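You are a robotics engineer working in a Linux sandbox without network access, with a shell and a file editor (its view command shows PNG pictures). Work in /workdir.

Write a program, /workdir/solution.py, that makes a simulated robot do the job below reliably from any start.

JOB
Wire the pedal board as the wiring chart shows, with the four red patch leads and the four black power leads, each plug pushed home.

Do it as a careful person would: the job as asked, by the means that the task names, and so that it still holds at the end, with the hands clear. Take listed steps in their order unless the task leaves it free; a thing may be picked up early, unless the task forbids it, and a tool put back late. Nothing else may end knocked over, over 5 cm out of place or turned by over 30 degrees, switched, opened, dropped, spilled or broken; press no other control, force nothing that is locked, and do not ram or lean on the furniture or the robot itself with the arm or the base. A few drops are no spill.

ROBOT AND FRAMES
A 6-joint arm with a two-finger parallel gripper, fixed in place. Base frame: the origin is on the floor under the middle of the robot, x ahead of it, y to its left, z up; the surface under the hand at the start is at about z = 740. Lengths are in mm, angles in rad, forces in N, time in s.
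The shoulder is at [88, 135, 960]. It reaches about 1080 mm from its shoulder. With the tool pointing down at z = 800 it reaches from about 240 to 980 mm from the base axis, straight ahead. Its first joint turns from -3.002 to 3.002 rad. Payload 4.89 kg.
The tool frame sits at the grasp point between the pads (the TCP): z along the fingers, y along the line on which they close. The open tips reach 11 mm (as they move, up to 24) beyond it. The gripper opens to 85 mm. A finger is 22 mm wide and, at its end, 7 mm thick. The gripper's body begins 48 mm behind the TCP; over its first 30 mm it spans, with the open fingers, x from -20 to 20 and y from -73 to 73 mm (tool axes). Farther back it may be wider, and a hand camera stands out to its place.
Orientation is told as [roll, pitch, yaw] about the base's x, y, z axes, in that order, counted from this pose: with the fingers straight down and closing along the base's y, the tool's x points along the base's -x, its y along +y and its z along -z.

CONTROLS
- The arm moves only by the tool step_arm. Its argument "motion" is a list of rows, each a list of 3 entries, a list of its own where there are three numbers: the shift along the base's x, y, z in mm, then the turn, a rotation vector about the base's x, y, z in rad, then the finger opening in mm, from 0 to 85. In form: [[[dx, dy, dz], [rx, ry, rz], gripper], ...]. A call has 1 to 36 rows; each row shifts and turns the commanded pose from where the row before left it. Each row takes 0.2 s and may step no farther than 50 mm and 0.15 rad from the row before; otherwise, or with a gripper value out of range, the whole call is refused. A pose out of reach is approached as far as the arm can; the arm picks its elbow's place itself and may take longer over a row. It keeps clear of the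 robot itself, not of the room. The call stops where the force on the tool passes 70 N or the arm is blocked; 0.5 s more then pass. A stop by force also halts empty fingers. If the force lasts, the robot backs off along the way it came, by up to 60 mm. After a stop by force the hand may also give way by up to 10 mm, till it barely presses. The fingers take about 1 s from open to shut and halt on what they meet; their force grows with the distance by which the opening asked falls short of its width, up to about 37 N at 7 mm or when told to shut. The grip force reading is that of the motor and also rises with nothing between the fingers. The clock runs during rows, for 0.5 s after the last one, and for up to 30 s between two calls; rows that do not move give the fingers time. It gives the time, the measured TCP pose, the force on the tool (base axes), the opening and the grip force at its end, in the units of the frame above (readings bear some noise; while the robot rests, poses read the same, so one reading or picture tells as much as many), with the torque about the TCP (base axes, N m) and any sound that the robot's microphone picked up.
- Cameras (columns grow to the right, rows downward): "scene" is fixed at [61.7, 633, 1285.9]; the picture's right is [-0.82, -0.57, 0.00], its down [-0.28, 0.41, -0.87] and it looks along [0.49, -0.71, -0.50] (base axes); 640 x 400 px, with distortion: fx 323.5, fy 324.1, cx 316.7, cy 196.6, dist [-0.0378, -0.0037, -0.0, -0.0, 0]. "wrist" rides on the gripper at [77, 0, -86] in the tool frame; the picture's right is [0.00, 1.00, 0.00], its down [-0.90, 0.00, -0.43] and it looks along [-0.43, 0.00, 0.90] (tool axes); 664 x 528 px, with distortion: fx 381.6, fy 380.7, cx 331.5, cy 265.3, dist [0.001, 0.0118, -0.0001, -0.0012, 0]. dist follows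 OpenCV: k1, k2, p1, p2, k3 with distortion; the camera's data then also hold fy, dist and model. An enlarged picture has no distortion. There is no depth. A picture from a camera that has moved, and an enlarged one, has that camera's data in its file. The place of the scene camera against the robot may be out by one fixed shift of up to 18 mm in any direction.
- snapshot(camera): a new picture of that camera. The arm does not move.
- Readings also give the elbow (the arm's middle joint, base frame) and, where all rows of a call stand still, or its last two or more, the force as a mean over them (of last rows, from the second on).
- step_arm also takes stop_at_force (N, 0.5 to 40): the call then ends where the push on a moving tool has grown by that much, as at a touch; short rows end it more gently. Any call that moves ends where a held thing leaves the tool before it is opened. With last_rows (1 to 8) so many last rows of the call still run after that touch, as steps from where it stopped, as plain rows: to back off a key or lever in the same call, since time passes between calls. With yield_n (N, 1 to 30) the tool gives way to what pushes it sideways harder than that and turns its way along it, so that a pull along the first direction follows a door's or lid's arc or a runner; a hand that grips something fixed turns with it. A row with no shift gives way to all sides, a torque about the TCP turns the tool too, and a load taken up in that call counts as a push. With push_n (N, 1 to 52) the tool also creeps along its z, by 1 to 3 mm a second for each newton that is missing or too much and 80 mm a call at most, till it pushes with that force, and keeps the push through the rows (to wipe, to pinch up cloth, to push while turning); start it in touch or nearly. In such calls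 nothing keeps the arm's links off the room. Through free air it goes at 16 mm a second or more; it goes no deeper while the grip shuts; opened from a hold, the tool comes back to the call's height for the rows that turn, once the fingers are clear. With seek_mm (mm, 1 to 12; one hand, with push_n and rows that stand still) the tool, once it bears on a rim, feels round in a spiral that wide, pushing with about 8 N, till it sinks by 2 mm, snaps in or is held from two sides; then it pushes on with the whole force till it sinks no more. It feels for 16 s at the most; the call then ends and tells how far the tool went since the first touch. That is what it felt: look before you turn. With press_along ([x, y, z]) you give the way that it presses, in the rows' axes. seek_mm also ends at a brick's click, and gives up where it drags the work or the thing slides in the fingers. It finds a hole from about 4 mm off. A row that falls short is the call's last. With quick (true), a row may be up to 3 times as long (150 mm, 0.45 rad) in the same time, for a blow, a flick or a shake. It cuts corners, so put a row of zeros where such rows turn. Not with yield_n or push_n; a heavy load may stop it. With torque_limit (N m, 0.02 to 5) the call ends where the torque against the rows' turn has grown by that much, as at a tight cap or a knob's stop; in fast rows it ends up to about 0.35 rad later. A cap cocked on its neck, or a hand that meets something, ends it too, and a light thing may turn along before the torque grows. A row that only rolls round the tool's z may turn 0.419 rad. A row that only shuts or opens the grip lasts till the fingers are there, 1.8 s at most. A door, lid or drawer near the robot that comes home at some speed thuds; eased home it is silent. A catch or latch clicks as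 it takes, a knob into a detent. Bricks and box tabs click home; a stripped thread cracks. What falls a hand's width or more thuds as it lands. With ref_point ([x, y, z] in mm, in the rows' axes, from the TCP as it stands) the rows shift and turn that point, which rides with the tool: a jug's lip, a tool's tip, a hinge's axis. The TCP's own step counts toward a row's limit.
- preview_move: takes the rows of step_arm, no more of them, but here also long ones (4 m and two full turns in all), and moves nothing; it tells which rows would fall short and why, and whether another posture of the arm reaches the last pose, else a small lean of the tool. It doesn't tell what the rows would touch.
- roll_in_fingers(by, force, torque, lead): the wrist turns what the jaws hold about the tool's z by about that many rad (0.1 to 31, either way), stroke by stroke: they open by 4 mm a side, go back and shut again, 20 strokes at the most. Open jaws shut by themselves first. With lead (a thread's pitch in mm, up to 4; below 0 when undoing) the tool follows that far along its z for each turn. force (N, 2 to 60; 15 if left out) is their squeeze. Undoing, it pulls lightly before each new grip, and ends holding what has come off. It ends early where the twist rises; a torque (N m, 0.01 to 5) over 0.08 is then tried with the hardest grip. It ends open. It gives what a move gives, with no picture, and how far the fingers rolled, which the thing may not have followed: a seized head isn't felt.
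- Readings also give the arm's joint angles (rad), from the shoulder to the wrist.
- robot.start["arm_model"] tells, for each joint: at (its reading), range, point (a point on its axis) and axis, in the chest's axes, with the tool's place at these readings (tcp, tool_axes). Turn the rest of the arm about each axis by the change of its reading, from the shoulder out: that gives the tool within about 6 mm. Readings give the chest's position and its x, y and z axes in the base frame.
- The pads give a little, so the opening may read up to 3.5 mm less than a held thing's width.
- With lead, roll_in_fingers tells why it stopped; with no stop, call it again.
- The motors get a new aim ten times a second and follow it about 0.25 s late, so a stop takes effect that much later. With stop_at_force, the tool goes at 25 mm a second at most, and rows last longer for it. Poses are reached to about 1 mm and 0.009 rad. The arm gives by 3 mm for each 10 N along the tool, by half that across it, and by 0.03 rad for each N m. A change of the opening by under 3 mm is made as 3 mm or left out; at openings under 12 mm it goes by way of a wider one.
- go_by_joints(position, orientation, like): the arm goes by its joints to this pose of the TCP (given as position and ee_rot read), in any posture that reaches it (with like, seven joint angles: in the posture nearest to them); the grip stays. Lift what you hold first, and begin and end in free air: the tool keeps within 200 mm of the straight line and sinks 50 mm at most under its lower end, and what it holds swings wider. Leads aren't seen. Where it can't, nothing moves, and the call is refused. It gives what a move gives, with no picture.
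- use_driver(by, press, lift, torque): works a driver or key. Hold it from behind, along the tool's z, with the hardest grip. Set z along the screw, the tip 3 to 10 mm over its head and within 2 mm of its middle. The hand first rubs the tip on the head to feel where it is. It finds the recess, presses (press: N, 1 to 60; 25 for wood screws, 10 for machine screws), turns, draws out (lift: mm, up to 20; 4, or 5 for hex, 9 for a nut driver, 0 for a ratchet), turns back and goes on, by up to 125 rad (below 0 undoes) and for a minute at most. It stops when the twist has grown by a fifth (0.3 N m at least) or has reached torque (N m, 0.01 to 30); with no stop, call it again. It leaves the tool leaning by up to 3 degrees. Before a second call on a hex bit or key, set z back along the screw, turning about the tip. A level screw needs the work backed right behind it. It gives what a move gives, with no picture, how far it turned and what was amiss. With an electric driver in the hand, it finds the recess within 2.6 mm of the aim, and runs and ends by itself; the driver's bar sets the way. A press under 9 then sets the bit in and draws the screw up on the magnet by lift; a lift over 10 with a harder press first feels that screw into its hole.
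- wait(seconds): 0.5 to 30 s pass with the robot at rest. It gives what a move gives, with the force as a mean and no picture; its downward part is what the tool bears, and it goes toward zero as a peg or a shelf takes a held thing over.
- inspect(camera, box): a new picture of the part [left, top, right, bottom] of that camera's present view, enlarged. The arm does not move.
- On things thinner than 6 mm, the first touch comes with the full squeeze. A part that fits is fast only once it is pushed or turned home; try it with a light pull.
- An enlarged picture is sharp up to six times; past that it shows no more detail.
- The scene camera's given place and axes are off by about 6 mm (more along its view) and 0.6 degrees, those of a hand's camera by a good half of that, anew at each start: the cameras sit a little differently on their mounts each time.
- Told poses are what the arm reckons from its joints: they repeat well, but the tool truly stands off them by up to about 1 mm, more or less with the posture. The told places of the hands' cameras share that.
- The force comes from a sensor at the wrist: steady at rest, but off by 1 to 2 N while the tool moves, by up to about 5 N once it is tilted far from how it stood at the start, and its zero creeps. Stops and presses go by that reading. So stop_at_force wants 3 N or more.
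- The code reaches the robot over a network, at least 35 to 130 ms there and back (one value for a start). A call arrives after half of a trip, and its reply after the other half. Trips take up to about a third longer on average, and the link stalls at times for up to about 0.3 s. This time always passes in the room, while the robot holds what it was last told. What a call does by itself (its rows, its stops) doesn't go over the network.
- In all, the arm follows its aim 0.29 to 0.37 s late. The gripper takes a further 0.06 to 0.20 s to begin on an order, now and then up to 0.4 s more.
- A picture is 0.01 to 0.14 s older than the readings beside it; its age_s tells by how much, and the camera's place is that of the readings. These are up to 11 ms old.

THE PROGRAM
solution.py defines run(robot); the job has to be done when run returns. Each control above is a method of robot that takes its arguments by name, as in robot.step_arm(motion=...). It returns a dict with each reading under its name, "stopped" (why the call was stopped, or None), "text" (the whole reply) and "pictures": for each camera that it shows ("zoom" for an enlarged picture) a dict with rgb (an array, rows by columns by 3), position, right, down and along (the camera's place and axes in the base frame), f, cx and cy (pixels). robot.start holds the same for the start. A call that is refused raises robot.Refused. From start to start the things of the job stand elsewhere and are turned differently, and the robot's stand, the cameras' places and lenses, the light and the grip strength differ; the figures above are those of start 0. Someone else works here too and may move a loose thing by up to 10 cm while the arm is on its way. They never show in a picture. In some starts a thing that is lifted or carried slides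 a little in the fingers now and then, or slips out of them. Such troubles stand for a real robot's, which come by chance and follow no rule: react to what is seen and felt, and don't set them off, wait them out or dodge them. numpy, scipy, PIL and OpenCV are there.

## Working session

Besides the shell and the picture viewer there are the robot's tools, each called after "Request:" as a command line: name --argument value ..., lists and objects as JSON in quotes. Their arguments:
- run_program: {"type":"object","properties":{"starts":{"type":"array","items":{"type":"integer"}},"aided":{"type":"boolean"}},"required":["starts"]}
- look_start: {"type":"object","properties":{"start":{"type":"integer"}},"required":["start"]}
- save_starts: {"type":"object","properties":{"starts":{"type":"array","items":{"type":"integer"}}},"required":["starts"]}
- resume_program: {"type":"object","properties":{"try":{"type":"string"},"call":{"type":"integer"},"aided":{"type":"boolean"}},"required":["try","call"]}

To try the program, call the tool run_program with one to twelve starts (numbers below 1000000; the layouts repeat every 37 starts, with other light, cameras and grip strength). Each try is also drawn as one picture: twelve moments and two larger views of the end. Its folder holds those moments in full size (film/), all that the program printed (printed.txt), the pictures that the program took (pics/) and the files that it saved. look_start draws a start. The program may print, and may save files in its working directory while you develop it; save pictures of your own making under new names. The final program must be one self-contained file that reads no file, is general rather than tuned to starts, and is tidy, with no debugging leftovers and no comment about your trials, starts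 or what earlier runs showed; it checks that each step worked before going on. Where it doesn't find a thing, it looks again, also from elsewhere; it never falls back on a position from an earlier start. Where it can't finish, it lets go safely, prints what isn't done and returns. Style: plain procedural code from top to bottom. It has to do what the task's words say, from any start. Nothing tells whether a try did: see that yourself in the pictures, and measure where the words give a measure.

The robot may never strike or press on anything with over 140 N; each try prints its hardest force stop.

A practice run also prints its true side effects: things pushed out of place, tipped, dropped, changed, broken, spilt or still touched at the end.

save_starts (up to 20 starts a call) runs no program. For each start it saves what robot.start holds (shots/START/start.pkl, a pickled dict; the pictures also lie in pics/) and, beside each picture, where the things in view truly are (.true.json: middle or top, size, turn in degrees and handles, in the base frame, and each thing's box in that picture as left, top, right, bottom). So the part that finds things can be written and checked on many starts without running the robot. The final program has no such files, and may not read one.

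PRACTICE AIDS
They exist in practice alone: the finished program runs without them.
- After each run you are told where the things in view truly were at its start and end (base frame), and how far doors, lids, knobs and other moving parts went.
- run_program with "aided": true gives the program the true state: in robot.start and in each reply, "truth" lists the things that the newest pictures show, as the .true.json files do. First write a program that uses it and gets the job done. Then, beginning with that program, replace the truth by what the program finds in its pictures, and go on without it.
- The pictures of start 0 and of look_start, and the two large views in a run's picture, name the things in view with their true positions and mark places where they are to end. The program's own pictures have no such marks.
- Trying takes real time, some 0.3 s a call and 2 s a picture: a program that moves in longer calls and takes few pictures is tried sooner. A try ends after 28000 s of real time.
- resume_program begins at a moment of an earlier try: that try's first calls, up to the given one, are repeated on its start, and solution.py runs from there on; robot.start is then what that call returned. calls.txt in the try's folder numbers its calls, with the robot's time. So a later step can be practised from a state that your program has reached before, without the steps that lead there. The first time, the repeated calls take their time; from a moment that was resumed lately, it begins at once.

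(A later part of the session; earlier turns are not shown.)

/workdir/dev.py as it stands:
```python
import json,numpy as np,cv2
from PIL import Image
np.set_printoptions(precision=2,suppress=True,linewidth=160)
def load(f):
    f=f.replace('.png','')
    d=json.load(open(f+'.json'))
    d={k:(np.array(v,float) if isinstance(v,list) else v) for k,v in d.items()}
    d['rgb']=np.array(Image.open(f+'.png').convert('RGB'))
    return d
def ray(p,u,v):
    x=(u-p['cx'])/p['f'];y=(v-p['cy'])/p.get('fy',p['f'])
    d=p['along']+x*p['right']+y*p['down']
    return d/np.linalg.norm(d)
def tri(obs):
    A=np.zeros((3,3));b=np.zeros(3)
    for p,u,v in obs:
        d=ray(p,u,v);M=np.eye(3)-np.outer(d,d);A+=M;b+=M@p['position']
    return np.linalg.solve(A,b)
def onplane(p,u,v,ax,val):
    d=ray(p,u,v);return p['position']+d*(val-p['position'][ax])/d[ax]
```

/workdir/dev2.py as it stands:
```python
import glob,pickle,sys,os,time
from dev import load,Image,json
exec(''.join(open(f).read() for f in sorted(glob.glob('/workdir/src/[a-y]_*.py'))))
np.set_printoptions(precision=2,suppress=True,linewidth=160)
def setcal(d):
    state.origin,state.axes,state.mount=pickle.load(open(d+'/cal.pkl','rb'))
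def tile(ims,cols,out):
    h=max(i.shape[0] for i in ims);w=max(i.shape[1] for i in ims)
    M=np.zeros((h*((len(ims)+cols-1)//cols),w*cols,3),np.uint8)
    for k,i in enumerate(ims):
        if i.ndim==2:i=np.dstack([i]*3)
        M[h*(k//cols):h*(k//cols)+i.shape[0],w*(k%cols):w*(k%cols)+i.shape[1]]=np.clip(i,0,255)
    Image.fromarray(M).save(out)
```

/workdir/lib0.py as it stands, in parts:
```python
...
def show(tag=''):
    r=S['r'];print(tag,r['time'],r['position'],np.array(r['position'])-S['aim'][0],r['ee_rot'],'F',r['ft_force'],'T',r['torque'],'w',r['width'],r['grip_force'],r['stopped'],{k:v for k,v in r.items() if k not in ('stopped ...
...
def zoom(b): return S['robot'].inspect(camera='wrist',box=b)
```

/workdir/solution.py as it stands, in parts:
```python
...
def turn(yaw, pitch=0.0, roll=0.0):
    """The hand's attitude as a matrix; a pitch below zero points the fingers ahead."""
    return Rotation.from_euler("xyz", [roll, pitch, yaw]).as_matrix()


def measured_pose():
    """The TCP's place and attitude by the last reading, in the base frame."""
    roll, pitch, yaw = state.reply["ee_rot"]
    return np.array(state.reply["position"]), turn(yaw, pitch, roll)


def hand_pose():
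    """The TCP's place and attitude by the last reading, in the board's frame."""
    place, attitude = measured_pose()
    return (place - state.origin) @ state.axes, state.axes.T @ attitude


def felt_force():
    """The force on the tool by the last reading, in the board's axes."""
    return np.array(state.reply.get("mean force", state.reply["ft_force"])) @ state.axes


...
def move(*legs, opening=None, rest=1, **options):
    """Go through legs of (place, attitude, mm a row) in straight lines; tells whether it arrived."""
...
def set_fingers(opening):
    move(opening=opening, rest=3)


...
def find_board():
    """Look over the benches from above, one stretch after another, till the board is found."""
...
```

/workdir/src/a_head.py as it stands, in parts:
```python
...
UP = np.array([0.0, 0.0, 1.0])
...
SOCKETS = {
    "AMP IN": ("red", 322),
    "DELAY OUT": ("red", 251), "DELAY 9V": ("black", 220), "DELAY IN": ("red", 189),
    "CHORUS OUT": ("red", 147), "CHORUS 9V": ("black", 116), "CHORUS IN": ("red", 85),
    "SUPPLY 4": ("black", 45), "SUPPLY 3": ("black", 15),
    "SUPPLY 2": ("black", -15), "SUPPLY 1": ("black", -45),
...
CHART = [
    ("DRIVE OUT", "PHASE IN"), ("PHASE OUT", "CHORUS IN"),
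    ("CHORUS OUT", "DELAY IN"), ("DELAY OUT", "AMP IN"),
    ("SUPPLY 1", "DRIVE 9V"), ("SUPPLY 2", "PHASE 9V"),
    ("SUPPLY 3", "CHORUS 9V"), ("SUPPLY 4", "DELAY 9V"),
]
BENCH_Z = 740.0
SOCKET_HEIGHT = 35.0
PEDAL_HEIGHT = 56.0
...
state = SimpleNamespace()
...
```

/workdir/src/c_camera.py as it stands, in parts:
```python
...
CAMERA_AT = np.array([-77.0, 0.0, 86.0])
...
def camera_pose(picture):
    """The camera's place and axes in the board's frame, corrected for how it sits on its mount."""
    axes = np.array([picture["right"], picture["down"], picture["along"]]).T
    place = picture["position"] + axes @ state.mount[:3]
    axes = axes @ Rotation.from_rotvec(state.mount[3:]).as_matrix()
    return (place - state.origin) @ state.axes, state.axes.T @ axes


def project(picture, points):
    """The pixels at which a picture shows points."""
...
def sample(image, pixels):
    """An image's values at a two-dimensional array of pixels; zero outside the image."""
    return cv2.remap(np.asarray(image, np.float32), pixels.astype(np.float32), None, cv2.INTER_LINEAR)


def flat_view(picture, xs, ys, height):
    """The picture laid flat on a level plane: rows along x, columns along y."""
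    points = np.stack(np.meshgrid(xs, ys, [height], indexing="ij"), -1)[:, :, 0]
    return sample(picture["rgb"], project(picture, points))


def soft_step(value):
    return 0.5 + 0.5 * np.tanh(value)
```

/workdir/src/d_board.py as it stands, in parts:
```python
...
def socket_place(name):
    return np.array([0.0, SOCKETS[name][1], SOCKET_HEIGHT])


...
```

View /workdir/pics/a.png

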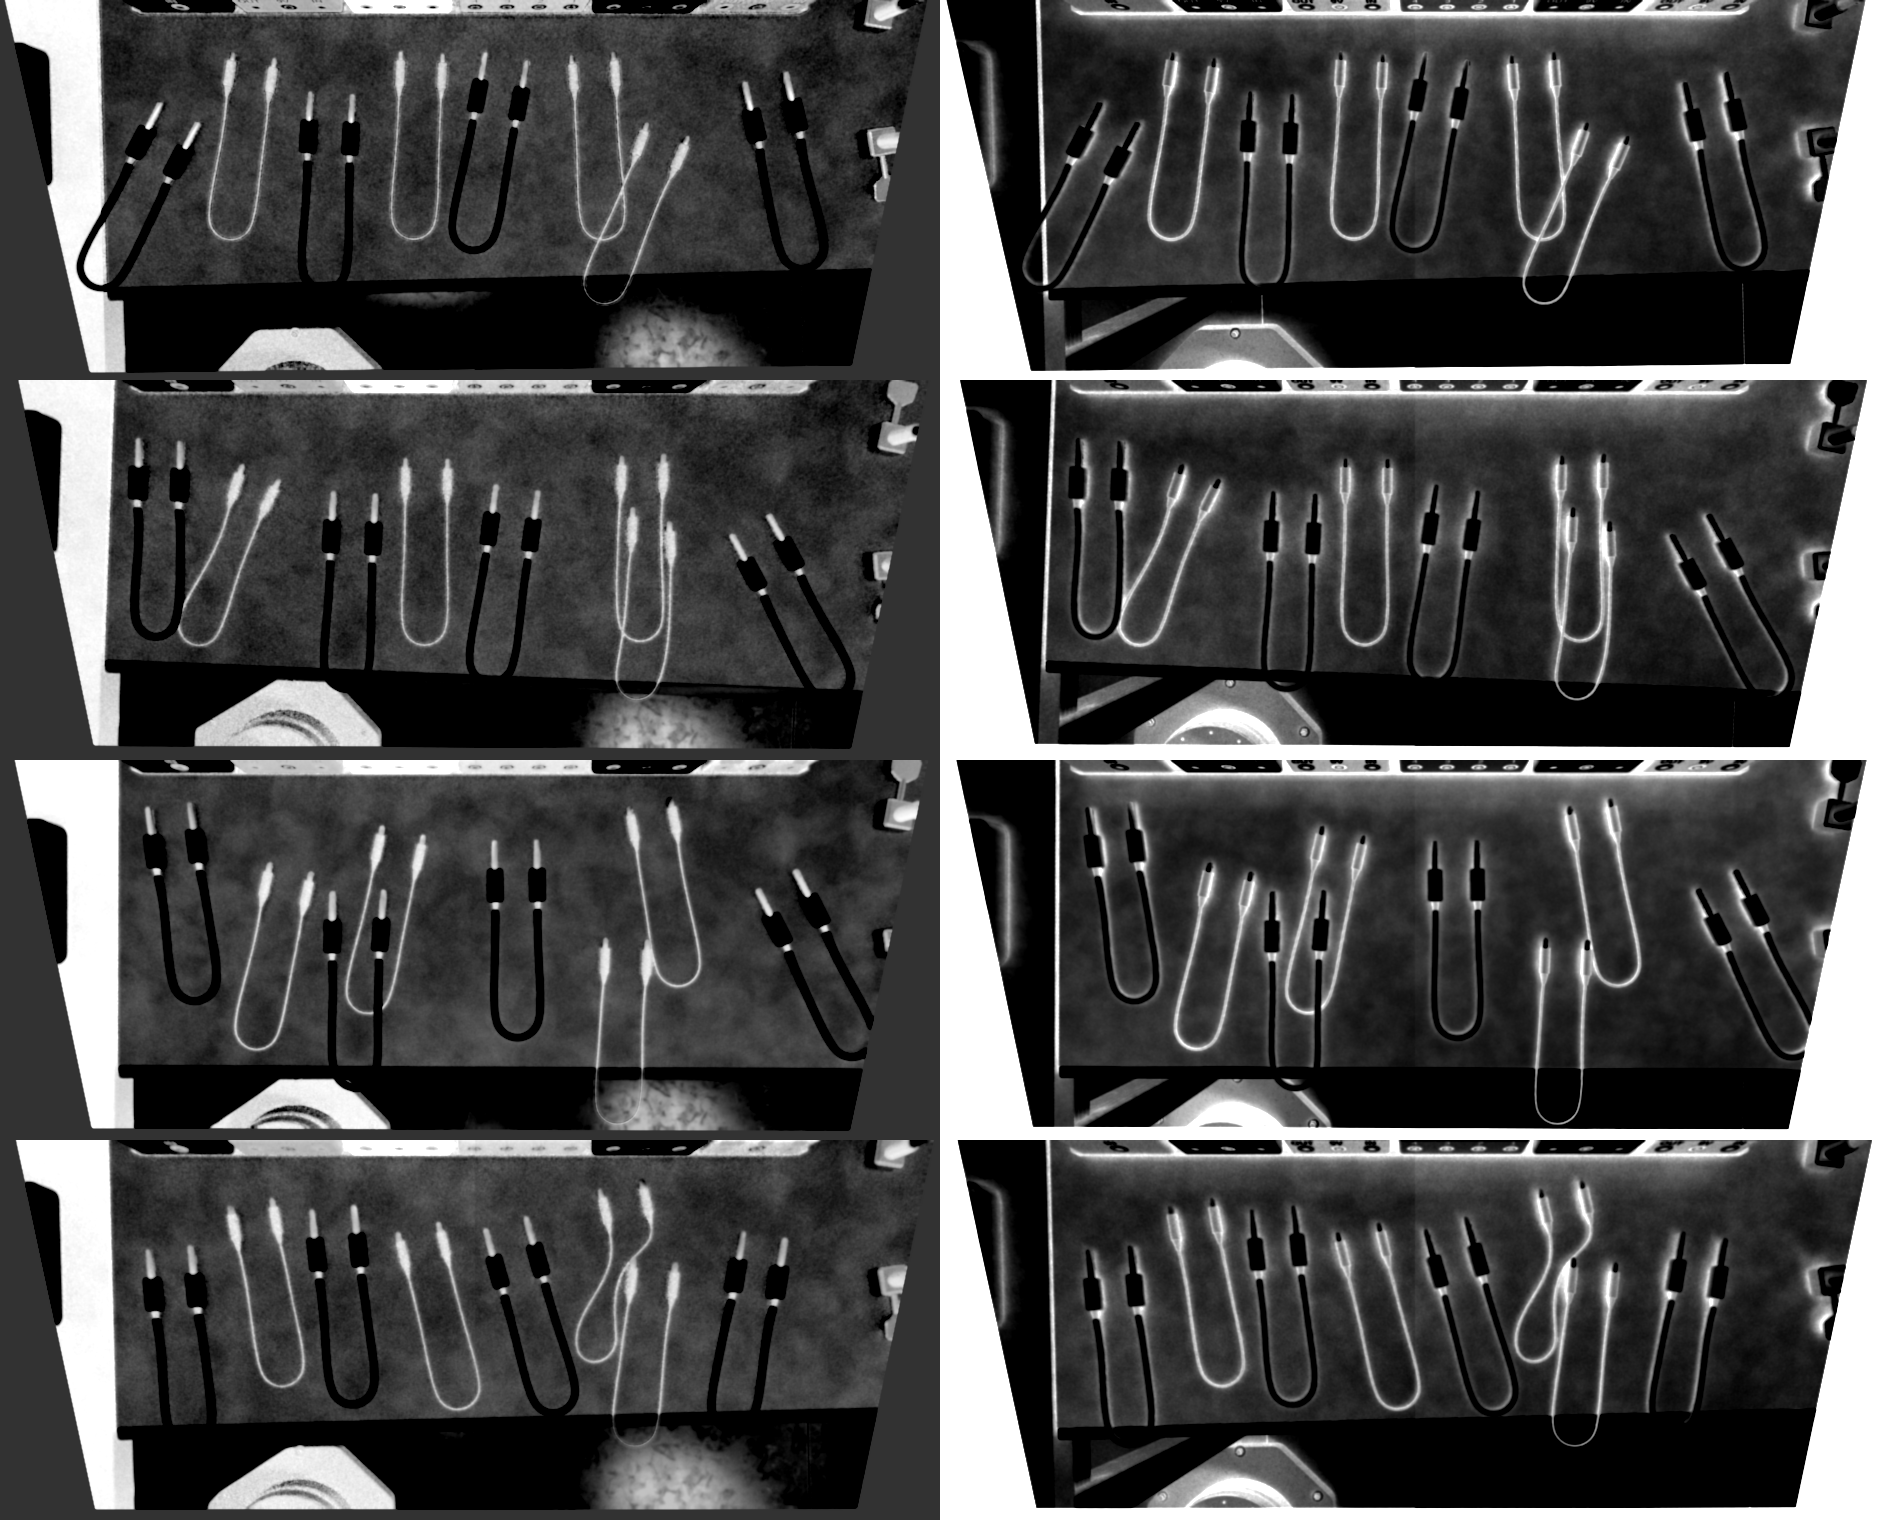

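```bash
cd /workdir; python - <<'E'
s=open('src/a_head.py').read()
s=s.replace('''BENCH_Z = 740.0
''','''# Lengths and radii of a lead's parts. A plug's place is the middle of its body's front face.
SHAPES = {
    "red": SimpleNamespace(pin=30.0, body=30.0, sleeve=10.0, cable=288.0, pin_radius=3.2,
                           radius=7.0, sleeve_radii=(4.7, 3.1), cable_radius=2.5, hold=17.0),
    "black": SimpleNamespace(pin=10.0, body=26.0, sleeve=10.0, cable=312.0, pin_radius=2.75,
                             radius=5.75, sleeve_radii=(4.4, 2.3), cable_radius=1.75, hold=16.0),
}
BENCH_Z = 740.0
''')
open('src/a_head.py','w').write(s)
E
cat > src/e_survey.py <<'E'
# ---------------------------------------------------------------- seeing the leads from above

MAP_X = np.arange(-400.0, 60.0)
MAP_Y = np.arange(-520.0, 600.0)
TRACE_STEPS = 30


def heading(yaw, pitch=0.0):
    """Unit vectors for yaws and upward pitches."""
    yaw, pitch = np.broadcast_arrays(yaw, pitch)
    return np.stack([np.cos(yaw) * np.cos(pitch), np.sin(yaw) * np.cos(pitch), np.sin(pitch)], -1)


def wrapped(angle):
    return (angle + np.pi) % (2 * np.pi) - np.pi


def new_plug(kind, place, yaw, pitch=0.0, socket=None):
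    return SimpleNamespace(kind=kind, place=np.array(place, float), yaw=yaw, pitch=pitch, socket=socket)


def along_plug(plug, distance):
    """Points on a plug's axis, so far ahead of its body's front face."""
    return plug.place + np.multiply.outer(distance, heading(plug.yaw, plug.pitch))


def colour_maps(rgb, blur):
    """How surely each pixel is red, and how surely grey (black or metal), beside the brown bench."""
    level = np.log(cv2.GaussianBlur(np.float32(rgb / state.bench_colour), (0, 0), blur) + 0.02)
    return {"red": soft_step((level[..., 0] - level[..., 1] - 0.5) / 0.2),
            "grey": soft_step((level[..., 2] - level[..., 0] - 0.22) / 0.11),
            "level": level[..., 0]}


def bench_maps(pictures):
    """Maps of the bench at 1 mm a cell, from pictures that were taken at one place."""
    views = [flat_view(picture, MAP_X, MAP_Y, 5.0) for picture in pictures]
    seen = [ndimage.binary_erosion(view.max(2) > 0, iterations=3) for view in views]
    before_board = np.outer((MAP_X > -240) & (MAP_X < -30), (MAP_Y > -300) & (MAP_Y < 330))
    whole, covered = views[0], seen[0]
    for view, part in zip(views[1:], seen[1:]):
        both = covered & part
        whole = np.where(covered[..., None], whole, view * whole[both].mean() / view[both].mean())
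        covered = covered | part
    state.bench_colour = np.median(whole[covered & before_board], axis=0)
    whole[~covered] = state.bench_colour
    maps = colour_maps(whole, 0.7)
    level = maps["level"]
    disc = cv2.getStructuringElement(cv2.MORPH_ELLIPSE, (9, 9))
    dark_line = soft_step((cv2.morphologyEx(level, cv2.MORPH_BLACKHAT, disc) - 0.45) / 0.2)
    dark_line *= 1 - cv2.dilate(maps["red"], disc)
    maps["black"] = maps["grey"] * soft_step((-0.1 - level) / 0.12)
    maps["metal"] = soft_step((level + 0.25 * maps["grey"] - 0.1) / 0.15) * (1 - maps["red"])
    maps["black cable"] = np.maximum(np.maximum(maps["black"], dark_line), 0.55 * cv2.dilate(maps["red"], None))
    maps["red cable"] = np.maximum(maps["red"], 0.4 * maps["black"])
    for kind in SHAPES:
        maps[kind + " cable"][~covered] = 0.5
        maps[kind + " cable"] = cv2.GaussianBlur(maps[kind + " cable"], (0, 0), 0.8)
    maps["eye"], maps["rgb"] = camera_pose(pictures[0])[0], whole
    return maps


def read_map(maps, name, x, y, z=5.0):
    """A map's values where it shows the points of two-dimensional arrays x, y, z."""
    eye = maps["eye"]
    stretch = (eye[2] - 5.0) / (eye[2] - z)
    return sample(maps[name], np.stack([eye[1] + (y - eye[1]) * stretch - MAP_Y[0],
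                                        eye[0] + (x - eye[0]) * stretch - MAP_X[0]], -1))


# What a lying plug looks like: map, weight, places along its axis, places across it.
LOOKS = {
    "red": [("red", 0.6, range(-28, 0, 4), (-5, -2, 2, 5)), ("red", -0.4, range(-28, 0, 4), (-9, 9)),
            ("red", -0.2, (-33, 3), (-5, 0, 5)), ("black", 0.15, (-37, -35, -33), (-1, 1)),
            ("metal", 0.13, range(5, 29, 4), (-1, 1)), ("grey", 0.12, range(5, 29, 4), (-1, 1))],
    "black": [("black", 0.65, range(-24, -1, 3), (-4.2, -2.5, 2.5, 4.2)),
              ("black", -0.4, range(-24, -1, 3), (-8, 8)), ("black", -0.15, (-32, 3), (-5.5, 5.5)),
              ("black", 0.15, range(-42, -26, 3), (0,)), ("metal", 0.2, (3, 5, 7), (-1, 0, 1)),
              ("black", -0.1, (12, 15, 18), (0,))],
}


def plug_likeness(maps, kind, poses):
    """How well the maps fit a lying plug at each pose (x, y of the body's middle, and yaw)."""
    x, y, yaw = poses.T[:, :, None]
    total = 0.0
    for name, weight, alongs, acrosses in LOOKS[kind]:
        along, across = (grid.ravel() for grid in np.meshgrid(alongs, acrosses))
        along = along + SHAPES[kind].body / 2
        total = total + weight * read_map(maps, name, x + along * np.cos(yaw) - across * np.sin(yaw),
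                                          y + along * np.sin(yaw) + across * np.cos(yaw),
                                          SHAPES[kind].radius).mean(1)
    return total


def find_loose_plugs(maps, kind, seated):
    """The plugs of one kind that lie on the bench, the clearest first."""
    shape, eye = SHAPES[kind], maps["eye"]
    bulk = cv2.GaussianBlur(maps[kind], (0, 0), 3.0)
    likely = (bulk > 0.6) & (cv2.blur(maps[kind], (31, 31)) < 0.8) & (bulk > cv2.dilate(bulk, None) - 0.04)
    likely[np.ix_(MAP_X > -6, (MAP_Y > -305) & (MAP_Y < 400))] = False
    spots = np.unique(np.argwhere(likely) // 3, axis=0) * 3 + [MAP_X[0] + 1, MAP_Y[0] + 1]
    for plug in seated:
        body = along_plug(plug, np.linspace(-shape.body - 4, 0, 8))
        body = eye[:2] + (body - eye)[:, :2] * (eye[2] - 5) / (eye[2] - SOCKET_HEIGHT)
        spots = spots[np.linalg.norm(spots[:, None] - body, axis=2).min(1) > shape.radius]
    yaws = np.linspace(-np.pi, np.pi, 36, endpoint=False)
    rough = []
    for spot in spots:
        poses = np.column_stack([np.tile(spot, (len(yaws), 1)), yaws])
        likeness = plug_likeness(maps, kind, poses)
        rough.append((likeness.max(), poses[likeness.argmax()]))
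    nearby = np.array(list(itertools.product(np.linspace(-2.1, 2.1, 7), np.linspace(-2.1, 2.1, 7),
                                             np.linspace(-0.16, 0.16, 9))))
    plugs = []
    for likeness, pose in sorted(rough, key=lambda entry: -entry[0]):
        bodies = [along_plug(plug, np.linspace(-shape.body - 4, 4, 12))[:, :2] for plug in plugs]
        if likeness < 0.4 or any(np.linalg.norm(body - pose[:2], axis=1).min() < 8 for body in bodies):
            continue
        likeness = plug_likeness(maps, kind, pose + nearby)
        x, y, yaw = pose + nearby[np.argsort(-likeness)[:6]].mean(0)
        plugs.append(new_plug(kind, [x, y, shape.radius] + heading(yaw) * shape.body / 2, wrapped(yaw)))
        plugs[-1].likeness = likeness.max()
    return sorted((plug for plug in plugs if plug.likeness > 0.5), key=lambda plug: -plug.likeness)


def cable_height(plug, distance):
    """About how high a cable runs, so far along it from its plug."""
    low = SHAPES[plug.kind].cable_radius
    return low + (plug.place[2] - low) * np.cos(np.minimum(distance / 125.0, 1) * np.pi / 2) ** 2


def trace_half(maps, plug):
    """The likeliest ways of a cable from a plug to its middle: points, last headings and costs."""
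    shape = SHAPES[plug.kind]
    step = shape.cable / 2 / TRACE_STEPS
    bends = np.array([-0.5, -0.32, -0.18, -0.07, 0, 0.07, 0.18, 0.32, 0.5])
    ways = along_plug(plug, -shape.body - shape.sleeve)[None, None, :2]
    yaws, costs = np.array([plug.yaw + np.pi]), np.zeros(1)
    for count in range(1, TRACE_STEPS + 1):
        parent = np.repeat(np.arange(len(ways)), len(bends))
        bend = np.tile(bends, len(ways))
        yaws = yaws[parent] + bend
        stride = step * heading(yaws)[:, :2]
        ends = ways[parent, -1] + stride
        probes = np.stack([ends, ends - stride / 2], 1)
        shown = read_map(maps, plug.kind + " cable", probes[..., 0], probes[..., 1],
                         cable_height(plug, count * step)).mean(1)
        costs = costs[parent] + 2.0 * (1 - shown) ** 2 + 3.0 * bend ** 2
        order = np.argsort(costs)
        cells = np.round(np.column_stack([ends / 1.5, yaws / 0.15]))[order] @ [1e6, 1e3, 1]
        keep = order[np.sort(np.unique(cells, return_index=True)[1])[:350]]
        ways = np.concatenate([ways[parent[keep]], ends[keep, None]], 1)
        yaws, costs = yaws[keep], costs[keep]
    heights = cable_height(plug, step * np.arange(TRACE_STEPS + 1))
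    return np.dstack([ways, np.tile(heights, (len(ways), 1))]), yaws, costs


def join_halves(one, other):
    """The cheapest cable made of two traced halves: its cost and its points."""
    gap = other[0][None, :, -1, :2] - one[0][:, None, -1, :2]
    forward = heading(one[1])[:, None, :2]
    lengthwise = (gap * forward).sum(2)
    sideways = gap[..., 1] * forward[..., 0] - gap[..., 0] * forward[..., 1]
    costs = (one[2][:, None] + other[2] + 3.0 * wrapped(one[1][:, None] - other[1] + np.pi) ** 2
             + np.minimum((lengthwise / 9) ** 2 + (sideways / 4) ** 2, 40))
    i, j = np.unravel_index(costs.argmin(), costs.shape)
    return costs[i, j], np.concatenate([one[0][i], other[0][j][-2::-1]])


def pairings(items):
    """Every way to split a list into pairs."""
    if not items:
        yield []
    for k in range(1, len(items)):
        for rest in pairings(items[1:k] + items[k + 1:]):
            yield [(items[0], items[k])] + rest


def strangeness(one, other):
    """How far two plugs are from where the two ends of any one lead were last known to be."""
    gaps = [sum(min(np.linalg.norm(new.place - old.place), 40) for new, old in zip((one, other), ends))
            for lead in state.leads if lead.kind == one.kind for ends in (lead.plugs, lead.plugs[::-1])]
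    return min(gaps, default=0.0)


def find_leads(maps, kind):
    """The four leads of one kind, each with its two plugs and its cable; fewer where plugs don't show."""
    seated = [new_plug(kind, socket_place(name), 0.0, socket=name)
              for name in sorted(state.filled) if SOCKETS[name][0] == kind]
    plugs = (seated + find_loose_plugs(maps, kind, seated))[:8]
    halves = [trace_half(maps, plug) for plug in plugs]
    options = {}
    for i, j in itertools.combinations(range(len(plugs)), 2):
        cost, cable = join_halves(halves[i], halves[j])
        options[i, j] = SimpleNamespace(kind=kind, plugs=[plugs[i], plugs[j]], cable=cable, misfit=cost,
                                        cost=cost + 0.15 * strangeness(plugs[i], plugs[j]))
    best = min(pairings(list(range(8))),
               key=lambda pairs: sum(min(options[pair].cost, 45) if pair in options else 45 for pair in pairs))
    return [options[pair] for pair in best if pair in options and options[pair].misfit < 40]


E
cat >> dev2.py <<'E'
def draw_survey(maps,leads,sc=1.0):
    im=np.clip(maps['rgb']*(100/state.bench_colour[0]),0,255).astype(np.uint8)[::-1,::-1].copy()
    if sc!=1: im=cv2.resize(im,None,fx=sc,fy=sc,interpolation=cv2.INTER_CUBIC)
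    eye=maps['eye']
    def px(P):
        P=np.atleast_2d(P);q=eye[:2]+(P[:,:2]-eye[:2])*((eye[2]-5)/(eye[2]-P[:,2]))[:,None]
        return np.round(np.column_stack([MAP_Y[-1]-q[:,1],MAP_X[-1]-q[:,0]])*sc*16).astype(np.int32)
    cols=[(0,255,255),(255,255,0),(0,255,0),(255,0,255)]
    for k,l in enumerate(leads):
        c=cols[k%4]
        for q in px(l.cable): cv2.circle(im,tuple(q),10,c,-1,cv2.LINE_AA,4)
        q=px(l.cable[len(l.cable)//2])[0]//16
        cv2.putText(im,'%.0f'%getattr(l,'misfit',0),(q[0]-5,q[1]+15),0,.4,c)
        for p in l.plugs:
            sh=SHAPES[p.kind];q=px(along_plug(p,np.array([-sh.body,0])))
            cv2.line(im,tuple(q[0]),tuple(q[1]),c,1,cv2.LINE_AA,4)
            if hasattr(p,'likeness'):cv2.putText(im,'%.0f'%(100*p.likeness),(q[1][0]//16+6,q[1][1]//16),0,.35,(255,255,255))
    return im[int(30*sc):int(-30*sc),int(90*sc):int(-110*sc)]
E
cat > t1.py <<'E'
exec(open('dev2.py').read())
ims=[]
for s in range(10):
    d=f'runs/007_start{s}';setcal(d);state.filled=set();state.leads=[]
    z=[load(f) for f in sorted(glob.glob(d+'/pics/*zoom.png'))]
    t=time.time();maps=bench_maps(z);t1=time.time()
    L=find_leads(maps,'red')+find_leads(maps,'black')
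    print(s,'%.2f %.2f'%(t1-t,time.time()-t1),[[round(float(p.likeness),2) for p in find_loose_plugs(maps,k,[])[7:]] for k in SHAPES],np.array([np.linalg.norm(np.diff(l.cable,axis=0),axis=1).sum() for l in L]))
    ims.append(draw_survey(maps,L))
tile([ims[i] for i in (1,2,3,4,6,7)],2,'pics/a.png')
E
python t1.py
```

```text
0 0.17 1.15 [[0.85], [0.89, 0.75, 0.62, 0.61, 0.61, 0.59, 0.56, 0.54, 0.53, 0.53, 0.53, 0.52, 0.52, 0.52]] [285.04 284.76 287.52 285.39 308.29 307.9  308.38 308.14]
1 0.15 1.49 [[0.82, 0.62, 0.59, 0.55, 0.51, 0.5], [0.8, 0.65, 0.6, 0.59, 0.55, 0.54, 0.52, 0.52, 0.51, 0.5]] [286.29 285.97 287.32 285.6  308.51 309.05 308.08 308.46]
2 0.18 1.28 [[0.85, 0.61, 0.51], [0.77, 0.69, 0.63, 0.63, 0.62, 0.61, 0.56, 0.52, 0.52, 0.51, 0.51]] [286.9  284.82 284.13 285.52 307.4  307.95 308.52 307.4 ]
3 0.13 1.43 [[0.82, 0.6, 0.55, 0.51, 0.5], [0.79, 0.68, 0.68, 0.68, 0.65, 0.63, 0.63, 0.62, 0.6, 0.59, 0.55, 0.55, 0.54, 0.54, 0.53, 0.53, 0.53]] [287.   286.89 288.51 285.71 308.17 307.43 307.24 307.93]
4 0.12 1.51 [[0.84, 0.6, 0.58, 0.54, 0.5], [0.77, 0.75, 0.69, 0.65, 0.64, 0.64, 0.63, 0.6, 0.58, 0.55, 0.55, 0.53, 0.53, 0.53, 0.51]] [286.89 284.31 291.37 284.92 309.44 308.65 308.24 308.85]
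5 0.12 1.41 [[0.83, 0.61, 0.58, 0.56], [0.74, 0.72, 0.67, 0.6, 0.56, 0.56, 0.54, 0.53, 0.53, 0.52, 0.51, 0.51, 0.51]] [285.8  284.26 285.64 286.74 308.13 307.35 307.55 308.81]
6 0.11 1.34 [[0.84, 0.72], [0.87, 0.76, 0.67, 0.62, 0.59, 0.58, 0.56, 0.53, 0.53, 0.52, 0.52, 0.52]] [286.88 284.99 284.73 285.44 308.4  307.11 307.94 307.66]
7 0.14 1.52 [[0.84, 0.63, 0.53, 0.51, 0.51], [0.81, 0.74, 0.64, 0.62, 0.61, 0.6, 0.57, 0.56, 0.56, 0.55, 0.54, 0.54, 0.53, 0.53, 0.52, 0.5]] [285.31 283.64 286.17 285.17 307.54 308.07 308.12 309.11]
8 0.12 1.25 [[0.84], [0.88, 0.73, 0.65, 0.61, 0.58, 0.56, 0.56, 0.55, 0.54, 0.54, 0.54, 0.54, 0.52, 0.51, 0.51]] [287.97 284.34 288.23 285.38 307.4  307.49 308.24 308.18]
9 0.13 1.24 [[0.8], [0.83, 0.68, 0.59, 0.53, 0.53, 0.51]] [285.66 284.88 286.69 284.36 308.87 307.65 308.96 307.71]
```

View /workdir/pics/a.png

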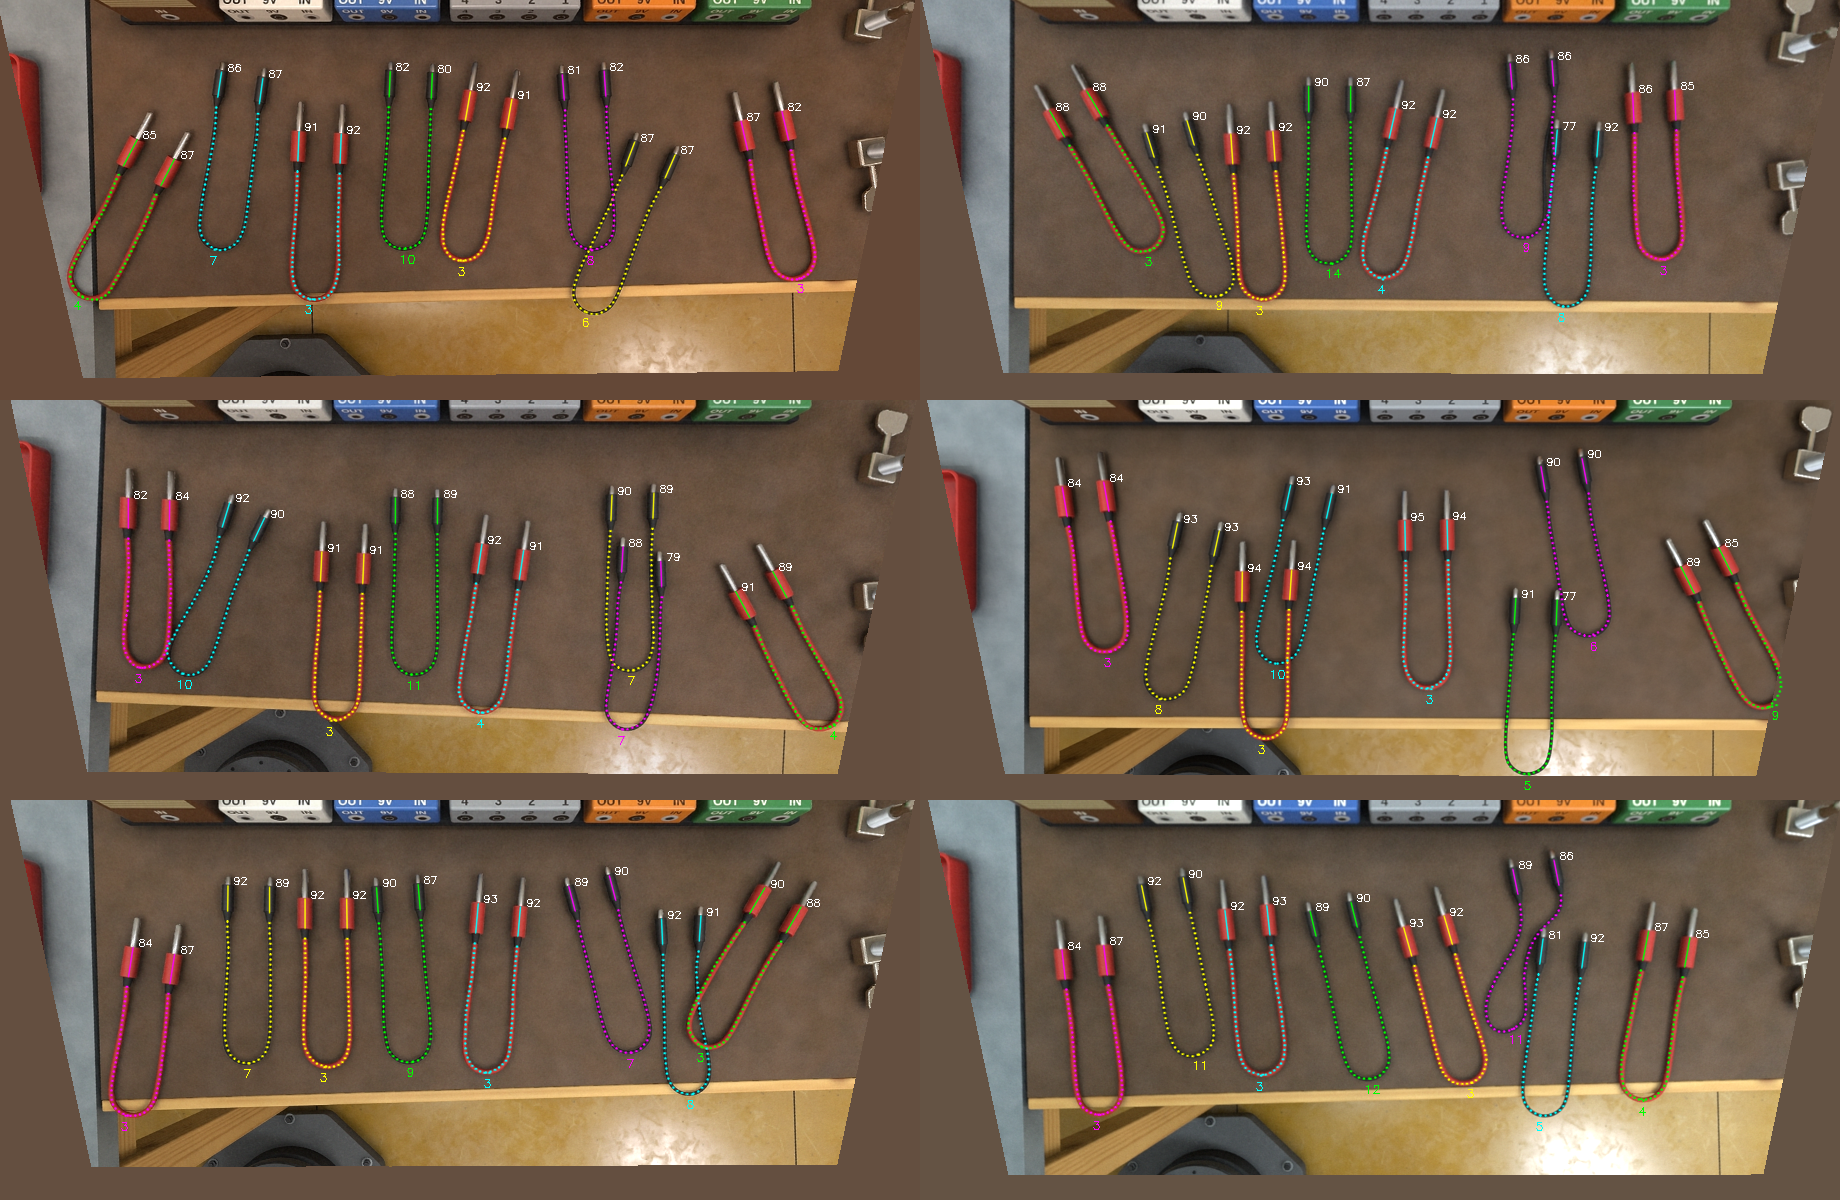

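```bash
cd /workdir; sed -i 's/cable=288.0/cable=285.0/; s/cable=312.0/cable=305.0/' src/a_head.py
python - <<'E'
s=open('src/e_survey.py').read()
s=s.replace('''    maps["eye"], maps["rgb"] = camera_pose(pictures[0])[0], whole
    return maps
''','''    maps["eye"] = camera_pose(pictures[0])[0]
    maps["rgb"] = whole  #DBG
    maps["edge"] = bench_edge((level > 0.5) & (maps["grey"] < 0.3) & (maps["red"] < 0.3))
    return maps


def bench_edge(wood):
    """The bench's front edge as x for each y of the map, from where its pale wooden lip begins."""
    wood = ndimage.binary_opening(wood, np.ones((3, 15))) & (MAP_X < -150)[:, None]
    columns = np.flatnonzero(wood.any(0) & (np.abs(MAP_Y) < 300))
    if len(columns) < 100:
        return np.full(len(MAP_Y), MAP_X[0])
    lip = MAP_X[-1] - wood[::-1, columns].argmax(0)
    half = len(columns) // 2
    slope = np.median((lip[-half:] - lip[:half]) / (columns[-half:] - columns[:half]))
    return np.median(lip - slope * MAP_Y[columns]) + slope * MAP_Y - 10
''')
s=s.replace('''    spots = np.unique(''','''    likely &= MAP_X[:, None] > maps["edge"]
    spots = np.unique(''')
a=s.index('def pairings');b=s.index('def strangeness')
s=s[:a]+s[b:]
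s=s[:s.index('def find_leads')]+'''def find_leads(maps, kind):
    """The four leads of one kind, each with its two plugs and its cable; fewer where plugs don't show."""
    seated = [new_plug(kind, socket_place(name), 0.0, socket=name)
              for name in sorted(state.filled) if SOCKETS[name][0] == kind]
    plugs = (seated + find_loose_plugs(maps, kind, seated))[:11]
    halves = [trace_half(maps, plug) for plug in plugs]
    doubts = [-10 if plug.socket else 30 * max(0.8 - plug.likeness, 0) for plug in plugs]
    options = {}
    for i, j in itertools.combinations(range(len(plugs)), 2):
        misfit, cable = join_halves(halves[i], halves[j])
        if misfit < 38:
            cost = misfit + doubts[i] + doubts[j] + 0.15 * strangeness(plugs[i], plugs[j])
            options[i, j] = SimpleNamespace(kind=kind, plugs=[plugs[i], plugs[j]], cable=cable, cost=cost)
            options[i, j].misfit = misfit  #DBG
    choices = [pairs for count in range(5) for pairs in itertools.combinations(options, count)
               if len(set(sum(pairs, ()))) == 2 * count]
    return [options[pair] for pair in min(choices, key=lambda pairs: sum(options[p].cost - 45 for p in pairs))]


def survey():
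    """Look down on the bench and work out how the leads lie."""
    attitude = turn(0, 0.2)
    move((np.array([-170, 40, 510]) - attitude @ CAMERA_AT, attitude, 45), opening=85, rest=2)
    maps = bench_maps([enlarged([0, 5, 400, 321]), enlarged([264, 5, 664, 321])])
    leads = find_leads(maps, "red") + find_leads(maps, "black")
    dbg_survey(maps, leads)  #DBG
    state.leads, state.edge = leads, maps["edge"]


'''
open('src/e_survey.py','w').write(s)
E
cat > src/f_close.py <<'E'
# ---------------------------------------------------------------- seeing one plug from near by

def outline(kind, sides=True):
    """Points of a plug's outline: place along the axis, radius, angle round it, and the end faced."""
    shape = SHAPES[kind]
    back = -shape.body - shape.sleeve
    runs = [(3, shape.pin - 2, shape.pin_radius, shape.pin_radius, 6),
            (-shape.body - 2, back + 1, shape.sleeve_radii[0] - 0.35, shape.sleeve_radii[1] + 0.2, 5)]
    if sides:
        runs.append((-shape.body + 1, -1, shape.radius, shape.radius, 14))
    points = [(along, radius, angle, 0) for first, last, wide, narrow, count in runs for angle in (0, np.pi)
              for along, radius in np.linspace((first, wide), (last, narrow), count)]
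    rims = [(0, shape.radius, 1, 16), (shape.pin - 0.6, shape.pin_radius - 0.2, 1, 8),
            (-shape.body, shape.radius - 0.3, -1, 16), (back, shape.sleeve_radii[1], -1, 4)]
    points += [(along, radius, angle, end) for along, radius, end, count in rims
               for angle in np.linspace(0.35, np.pi - 0.35, count)]
    return np.array(points).T


def outline_pixels(picture, points, poses, margin):
    """For poses (x, y, z, yaw, pitch) of a plug, pixels just inside and just outside of its outline."""
    along, radius, angle, end = points[:, None, :, None]
    axis = heading(poses[:, 3], poses[:, 4])[:, None]
    middle = poses[:, None, :3] + along * axis
    sight = middle - camera_pose(picture)[0]
    sight /= np.linalg.norm(sight, axis=2, keepdims=True)
    across = np.cross(axis, sight)
    across /= np.linalg.norm(across, axis=2, keepdims=True)
    facing = np.sign((sight * axis).sum(2, keepdims=True)) * np.cross(axis, across)
    rim = middle + radius * (np.cos(angle) * across + end * np.sin(angle) * facing)
    outward = margin * (np.cos(angle) * across + end * np.sin(angle) * np.cross(sight, across))
    return project(picture, rim - outward), project(picture, rim + outward)


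def search(score, guess, spread):
    """Climb to the best of score(poses, margin) by ever narrower random tries."""
    chance = np.random.default_rng(0)
    tries = guess + chance.normal(size=(900, len(guess))) * spread
    for margin in np.geomspace(1.8, 0.35, 12):
        best = tries[np.argsort(-score(tries, margin))[:30]]
        tries = best.mean(0) + chance.normal(size=(250, 30)) @ (best - best.mean(0)) * 1.25 / np.sqrt(30)
    return best.mean(0), score(best.mean(0)[None], 0.7)[0]


def fit_lying_plug(plug, pictures):
    """A plug's exact pose by its outline against the bench, and how well that fits (up to 1)."""
    shape, points = SHAPES[plug.kind], outline(plug.kind)
    on_red = (points[1] > 6) & (plug.kind == "red")
    maps = [colour_maps(picture["rgb"], 1.3) for picture in pictures]
    layers = [np.dstack([colours["red"], colours["grey"]]) for colours in maps]

    def score(poses, margin):
        poses = poses + np.pad(heading(poses[:, 3], poses[:, 4]) * shape.body / 2, ((0, 0), (0, 2)))
        total = 0.0
        for picture, layer in zip(pictures, layers):
            inner, outer = outline_pixels(picture, points, poses, margin)
            contrast = sample(layer, inner) - sample(layer, outer)
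            total = total + np.where(on_red, contrast[..., 0], contrast[..., 1]).mean(1)
        return total / len(pictures)

    guess = np.r_[along_plug(plug, -shape.body / 2), plug.yaw, plug.pitch]
    pose, fit = search(score, guess, [2.0, 2.0, 2.0, 0.06, 0.06])
    return new_plug(plug.kind, pose[:3] + heading(*pose[3:]) * shape.body / 2, *pose[3:], plug.socket), fit


def picture_of(point, width):
    """An enlarged picture, so many pixels of the whole view wide, round a point."""
    place, attitude = hand_pose()
    seen = ((point - place) @ attitude - CAMERA_AT) @ CAMERA_AXES
    lens = state.robot.start["pictures"]["wrist"]
    size = np.array(lens["rgb"].shape[1::-1])
    half = size * width / size[0] / 2
    middle = np.clip(seen[:2] / seen[2] * lens["f"] + [lens["cx"], lens["cy"]], half, size - half)
    return enlarged([*(middle - half), *(middle + half)])


def look_closely(plug):
    """Look at a plug from both sides above it; gives its exact pose, or None if it isn't there."""
    middle = along_plug(plug, -8.0)
    attitude = turn(np.clip(plug.yaw, -0.5, 0.5), -0.2)
    pictures = []
    for side in (-38, 38):
        place = np.array([*middle[:2], 115.0]) + attitude @ [0, side, 0]
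        place[0] = min(place[0], -45)
        move((place, attitude, 45), rest=2)
        pictures.append(picture_of(middle, 210))
    found, fit = fit_lying_plug(plug, pictures)
    dbg("close", plug, found, fit)  #DBG
    return found if fit > 0.3 else None


E
sed -i 's/^CAMERA_AT = .*/&\nCAMERA_AXES = np.array([[0, 0.902, 0.431], [1, 0, 0], [0, 0.431, -0.902]])/' src/c_camera.py
cat > src/z_run.py <<'E'
LEAN = -0.22

def grasp_pose(plug):
    shape = SHAPES[plug.kind]
    attitude = turn(plug.yaw, LEAN)
    point = along_plug(plug, -shape.hold)
    height = 24.3 * np.cos(LEAN) - 11 * np.sin(LEAN) + 0.8 + max(point[2] - shape.radius - 1.5, 0)
    return point + attitude[:, 2] * (height - point[2]) / attitude[2, 2], attitude

def lead_points(lead, skip=None):
    sh = SHAPES[lead.kind]
    c = lead.cable
    if skip is lead.plugs[0]: c = c[8:]
    if skip is lead.plugs[1]: c = c[:-8]
    out = [np.column_stack([c, np.full(len(c), sh.cable_radius)])]
    for p in lead.plugs:
        if p is not skip:
            t = np.arange(-sh.body - sh.sleeve, sh.pin, 4.)
            out.append(np.column_stack([along_plug(p, t), np.where((t > 0) | (t < -sh.body), 3, sh.radius)]))
    return np.concatenate(out)

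def crowding(plug):
    sh = SHAPES[plug.kind]
    P = np.concatenate([lead_points(l, plug) for l in state.leads])
    q = (P[:, :3] - along_plug(plug, -sh.hold)) @ turn(plug.yaw)
    return np.minimum(13 + P[:, 3] - np.abs(q[:, 0] + .22 * q[:, 2]), sh.radius + 11 + P[:, 3] - np.abs(q[:, 1])).max()

def plug_in(plug, name):
    shape = SHAPES[plug.kind]
    state.opening = 2 * shape.radius + 6
    plug = look_closely(plug)
    if plug is None: return
    place, attitude = grasp_pose(plug)
    move((place + 50 * UP, attitude, 45), rest=0)
    ok = move((place + 8 * UP, attitude, 5), (place, attitude, 2), stop_at_force=5)
    dbg('down', ok, hand_pose()[0] - place, felt_force())
    set_fingers(0)
    dbg('grip', state.reply['width'], state.reply['grip_force'], felt_force())
    place, attitude = hand_pose()
    held = (plug.place - place) @ attitude
    enlarged([245, 280, 425, 423])
    back = min(0, -8 - along_plug(plug, shape.pin)[0])
    level = turn(0, LEAN + plug.pitch)
    home = socket_place(name) - level @ held
    before = home - [shape.pin + 5, 0, 0]
    high = before + 22 * UP
    move((place + [back, 0, 2], attitude, 10), ([place[0] + back, place[1], high[2]], attitude, 15), (high, level, 20))
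    dbg('carried', state.reply['width'], felt_force())
    if state.reply['width'] > 9:
        enlarged([245, 280, 425, 423])
        dbg('held', plug.kind, hand_pose(), held, plug.pitch)
        move((before, level, 8))
        dbg('before', felt_force())
        enlarged([245, 280, 425, 423])
        dbg('held', plug.kind, hand_pose(), held, plug.pitch)
        state.heard = ""
        ok = move((home + [7, 0, 0], level, 2), rest=3, stop_at_force=19)
        dbg('push', name, ok, hand_pose()[0] - home, felt_force(), state.heard)
        if 'snap' in state.heard: state.filled.add(name)
        move((hand_pose()[0], level, 5))
    set_fingers(2 * shape.radius + 6)
    move((hand_pose()[0] + level[:, 2] * 70, level, 20), rest=0)

def run(robot):
    state.robot, state.reply, state.heard, state.opening = robot, robot.start, "", 85.0
    state.filled, state.leads = set(), []
    state.aim = measured_pose()
    find_board()
    dbg_cal()
    for _ in range(20):
        survey()
        jobs = []
        for kind in SHAPES:
            links = sorted([sorted(c, key=lambda n: SOCKETS[n][1]) for c in CHART if SOCKETS[c[0]][0] == kind and not set(c) & state.filled], key=lambda c: SOCKETS[c[0]][1] + SOCKETS[c[1]][1])
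            free = sorted([l for l in state.leads if l.kind == kind and not any(p.socket for p in l.plugs)], key=lambda l: l.cable[:, 1].mean())
            for l, c in zip(free, links):
                for p, n in zip(sorted(l.plugs, key=lambda p: p.place[1]), c):
                    jobs.append((max(crowding(p), 0) * 50 + abs(p.place[1] - SOCKETS[n][1]) + 30, p, n))
        for l in state.leads:
            for p, q in (l.plugs, l.plugs[::-1]):
                if q.socket and not p.socket:
                    n = [x for c in CHART if q.socket in c for x in c if x != q.socket][0]
                    if n not in state.filled: jobs.append((max(crowding(p), 0) * 50 + abs(p.place[1] - SOCKETS[n][1]), p, n))
        if not jobs: break
        c, p, n = min(jobs, key=lambda j: j[0])
        dbg('job', p, n, crowding(p))
        plug_in(p, n)
    dbg_end()
E
cat > src/zz_dbg.py <<'E'


DBG = dict(log=[], pics=0, surveys=0, text=[])
def _fmt(a):
    if isinstance(a, SimpleNamespace) and hasattr(a, 'yaw'): return '<%s %s y%.2f p%.2f %s>' % (a.kind, np.round(a.place, 1), a.yaw, a.pitch, a.socket or '')
    if isinstance(a, np.ndarray): return np.array2string(a, precision=2, suppress_small=True) if a.size < 9 else '..'
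    if isinstance(a, (float, np.floating)): return '%.2f' % a
    if isinstance(a, (tuple, list)): return '(' + ' '.join(map(_fmt, a)) + ')'
    if isinstance(a, SimpleNamespace): return '.'
    return str(a)
def dbg(*a):
    import copy
    DBG['log'].append((DBG['pics'],) + copy.deepcopy(a))
    with open('log.txt', 'a') as f: f.write('%5.0f p%d ' % (state.reply['time'], DBG['pics']) + ' '.join(map(_fmt, a)) + '\n')
def dbg_cal():
    import pickle
    pickle.dump((state.origin, state.axes, state.mount), open('cal.pkl', 'wb')); dbg('cal', state.origin, state.mount)
def dbg_survey(maps, leads):
    import pickle
    dbg('SURVEY', DBG['surveys'], len(leads), [round(l.misfit) for l in leads], SimpleNamespace(leads=leads, old=state.leads, filled=state.filled, colour=state.bench_colour, edge=maps['edge']))
    cv2.imwrite('s%02d.jpg' % DBG['surveys'], draw_survey(maps, leads)[..., ::-1]); DBG['surveys'] += 1
    pickle.dump(DBG['log'], open('log.pkl', 'wb'))
def dbg_end():
    import pickle
    dbg('END', len(state.filled))
    pickle.dump(DBG['log'], open('log.pkl', 'wb'))
_enlarged = enlarged
def enlarged(box):
    DBG['pics'] += 1
    return _enlarged(box)
E
sed -n '/^def draw_survey/,$p' dev2.py >> src/zz_dbg.py
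cat > build.sh <<'E'
#!/bin/bash
cd /workdir
if [ "$1" = final ]; then cat src/[a-z]_*.py | grep -v '#DBG' > solution.py; else cat src/[a-z]_*.py src/zz_dbg.py > solution.py; fi
python -c "import ast;ast.parse(open('solution.py').read())"; wc -l solution.py; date
E
chmod +x build.sh; ./build.sh
```

```text
713 solution.py
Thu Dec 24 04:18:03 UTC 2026
```

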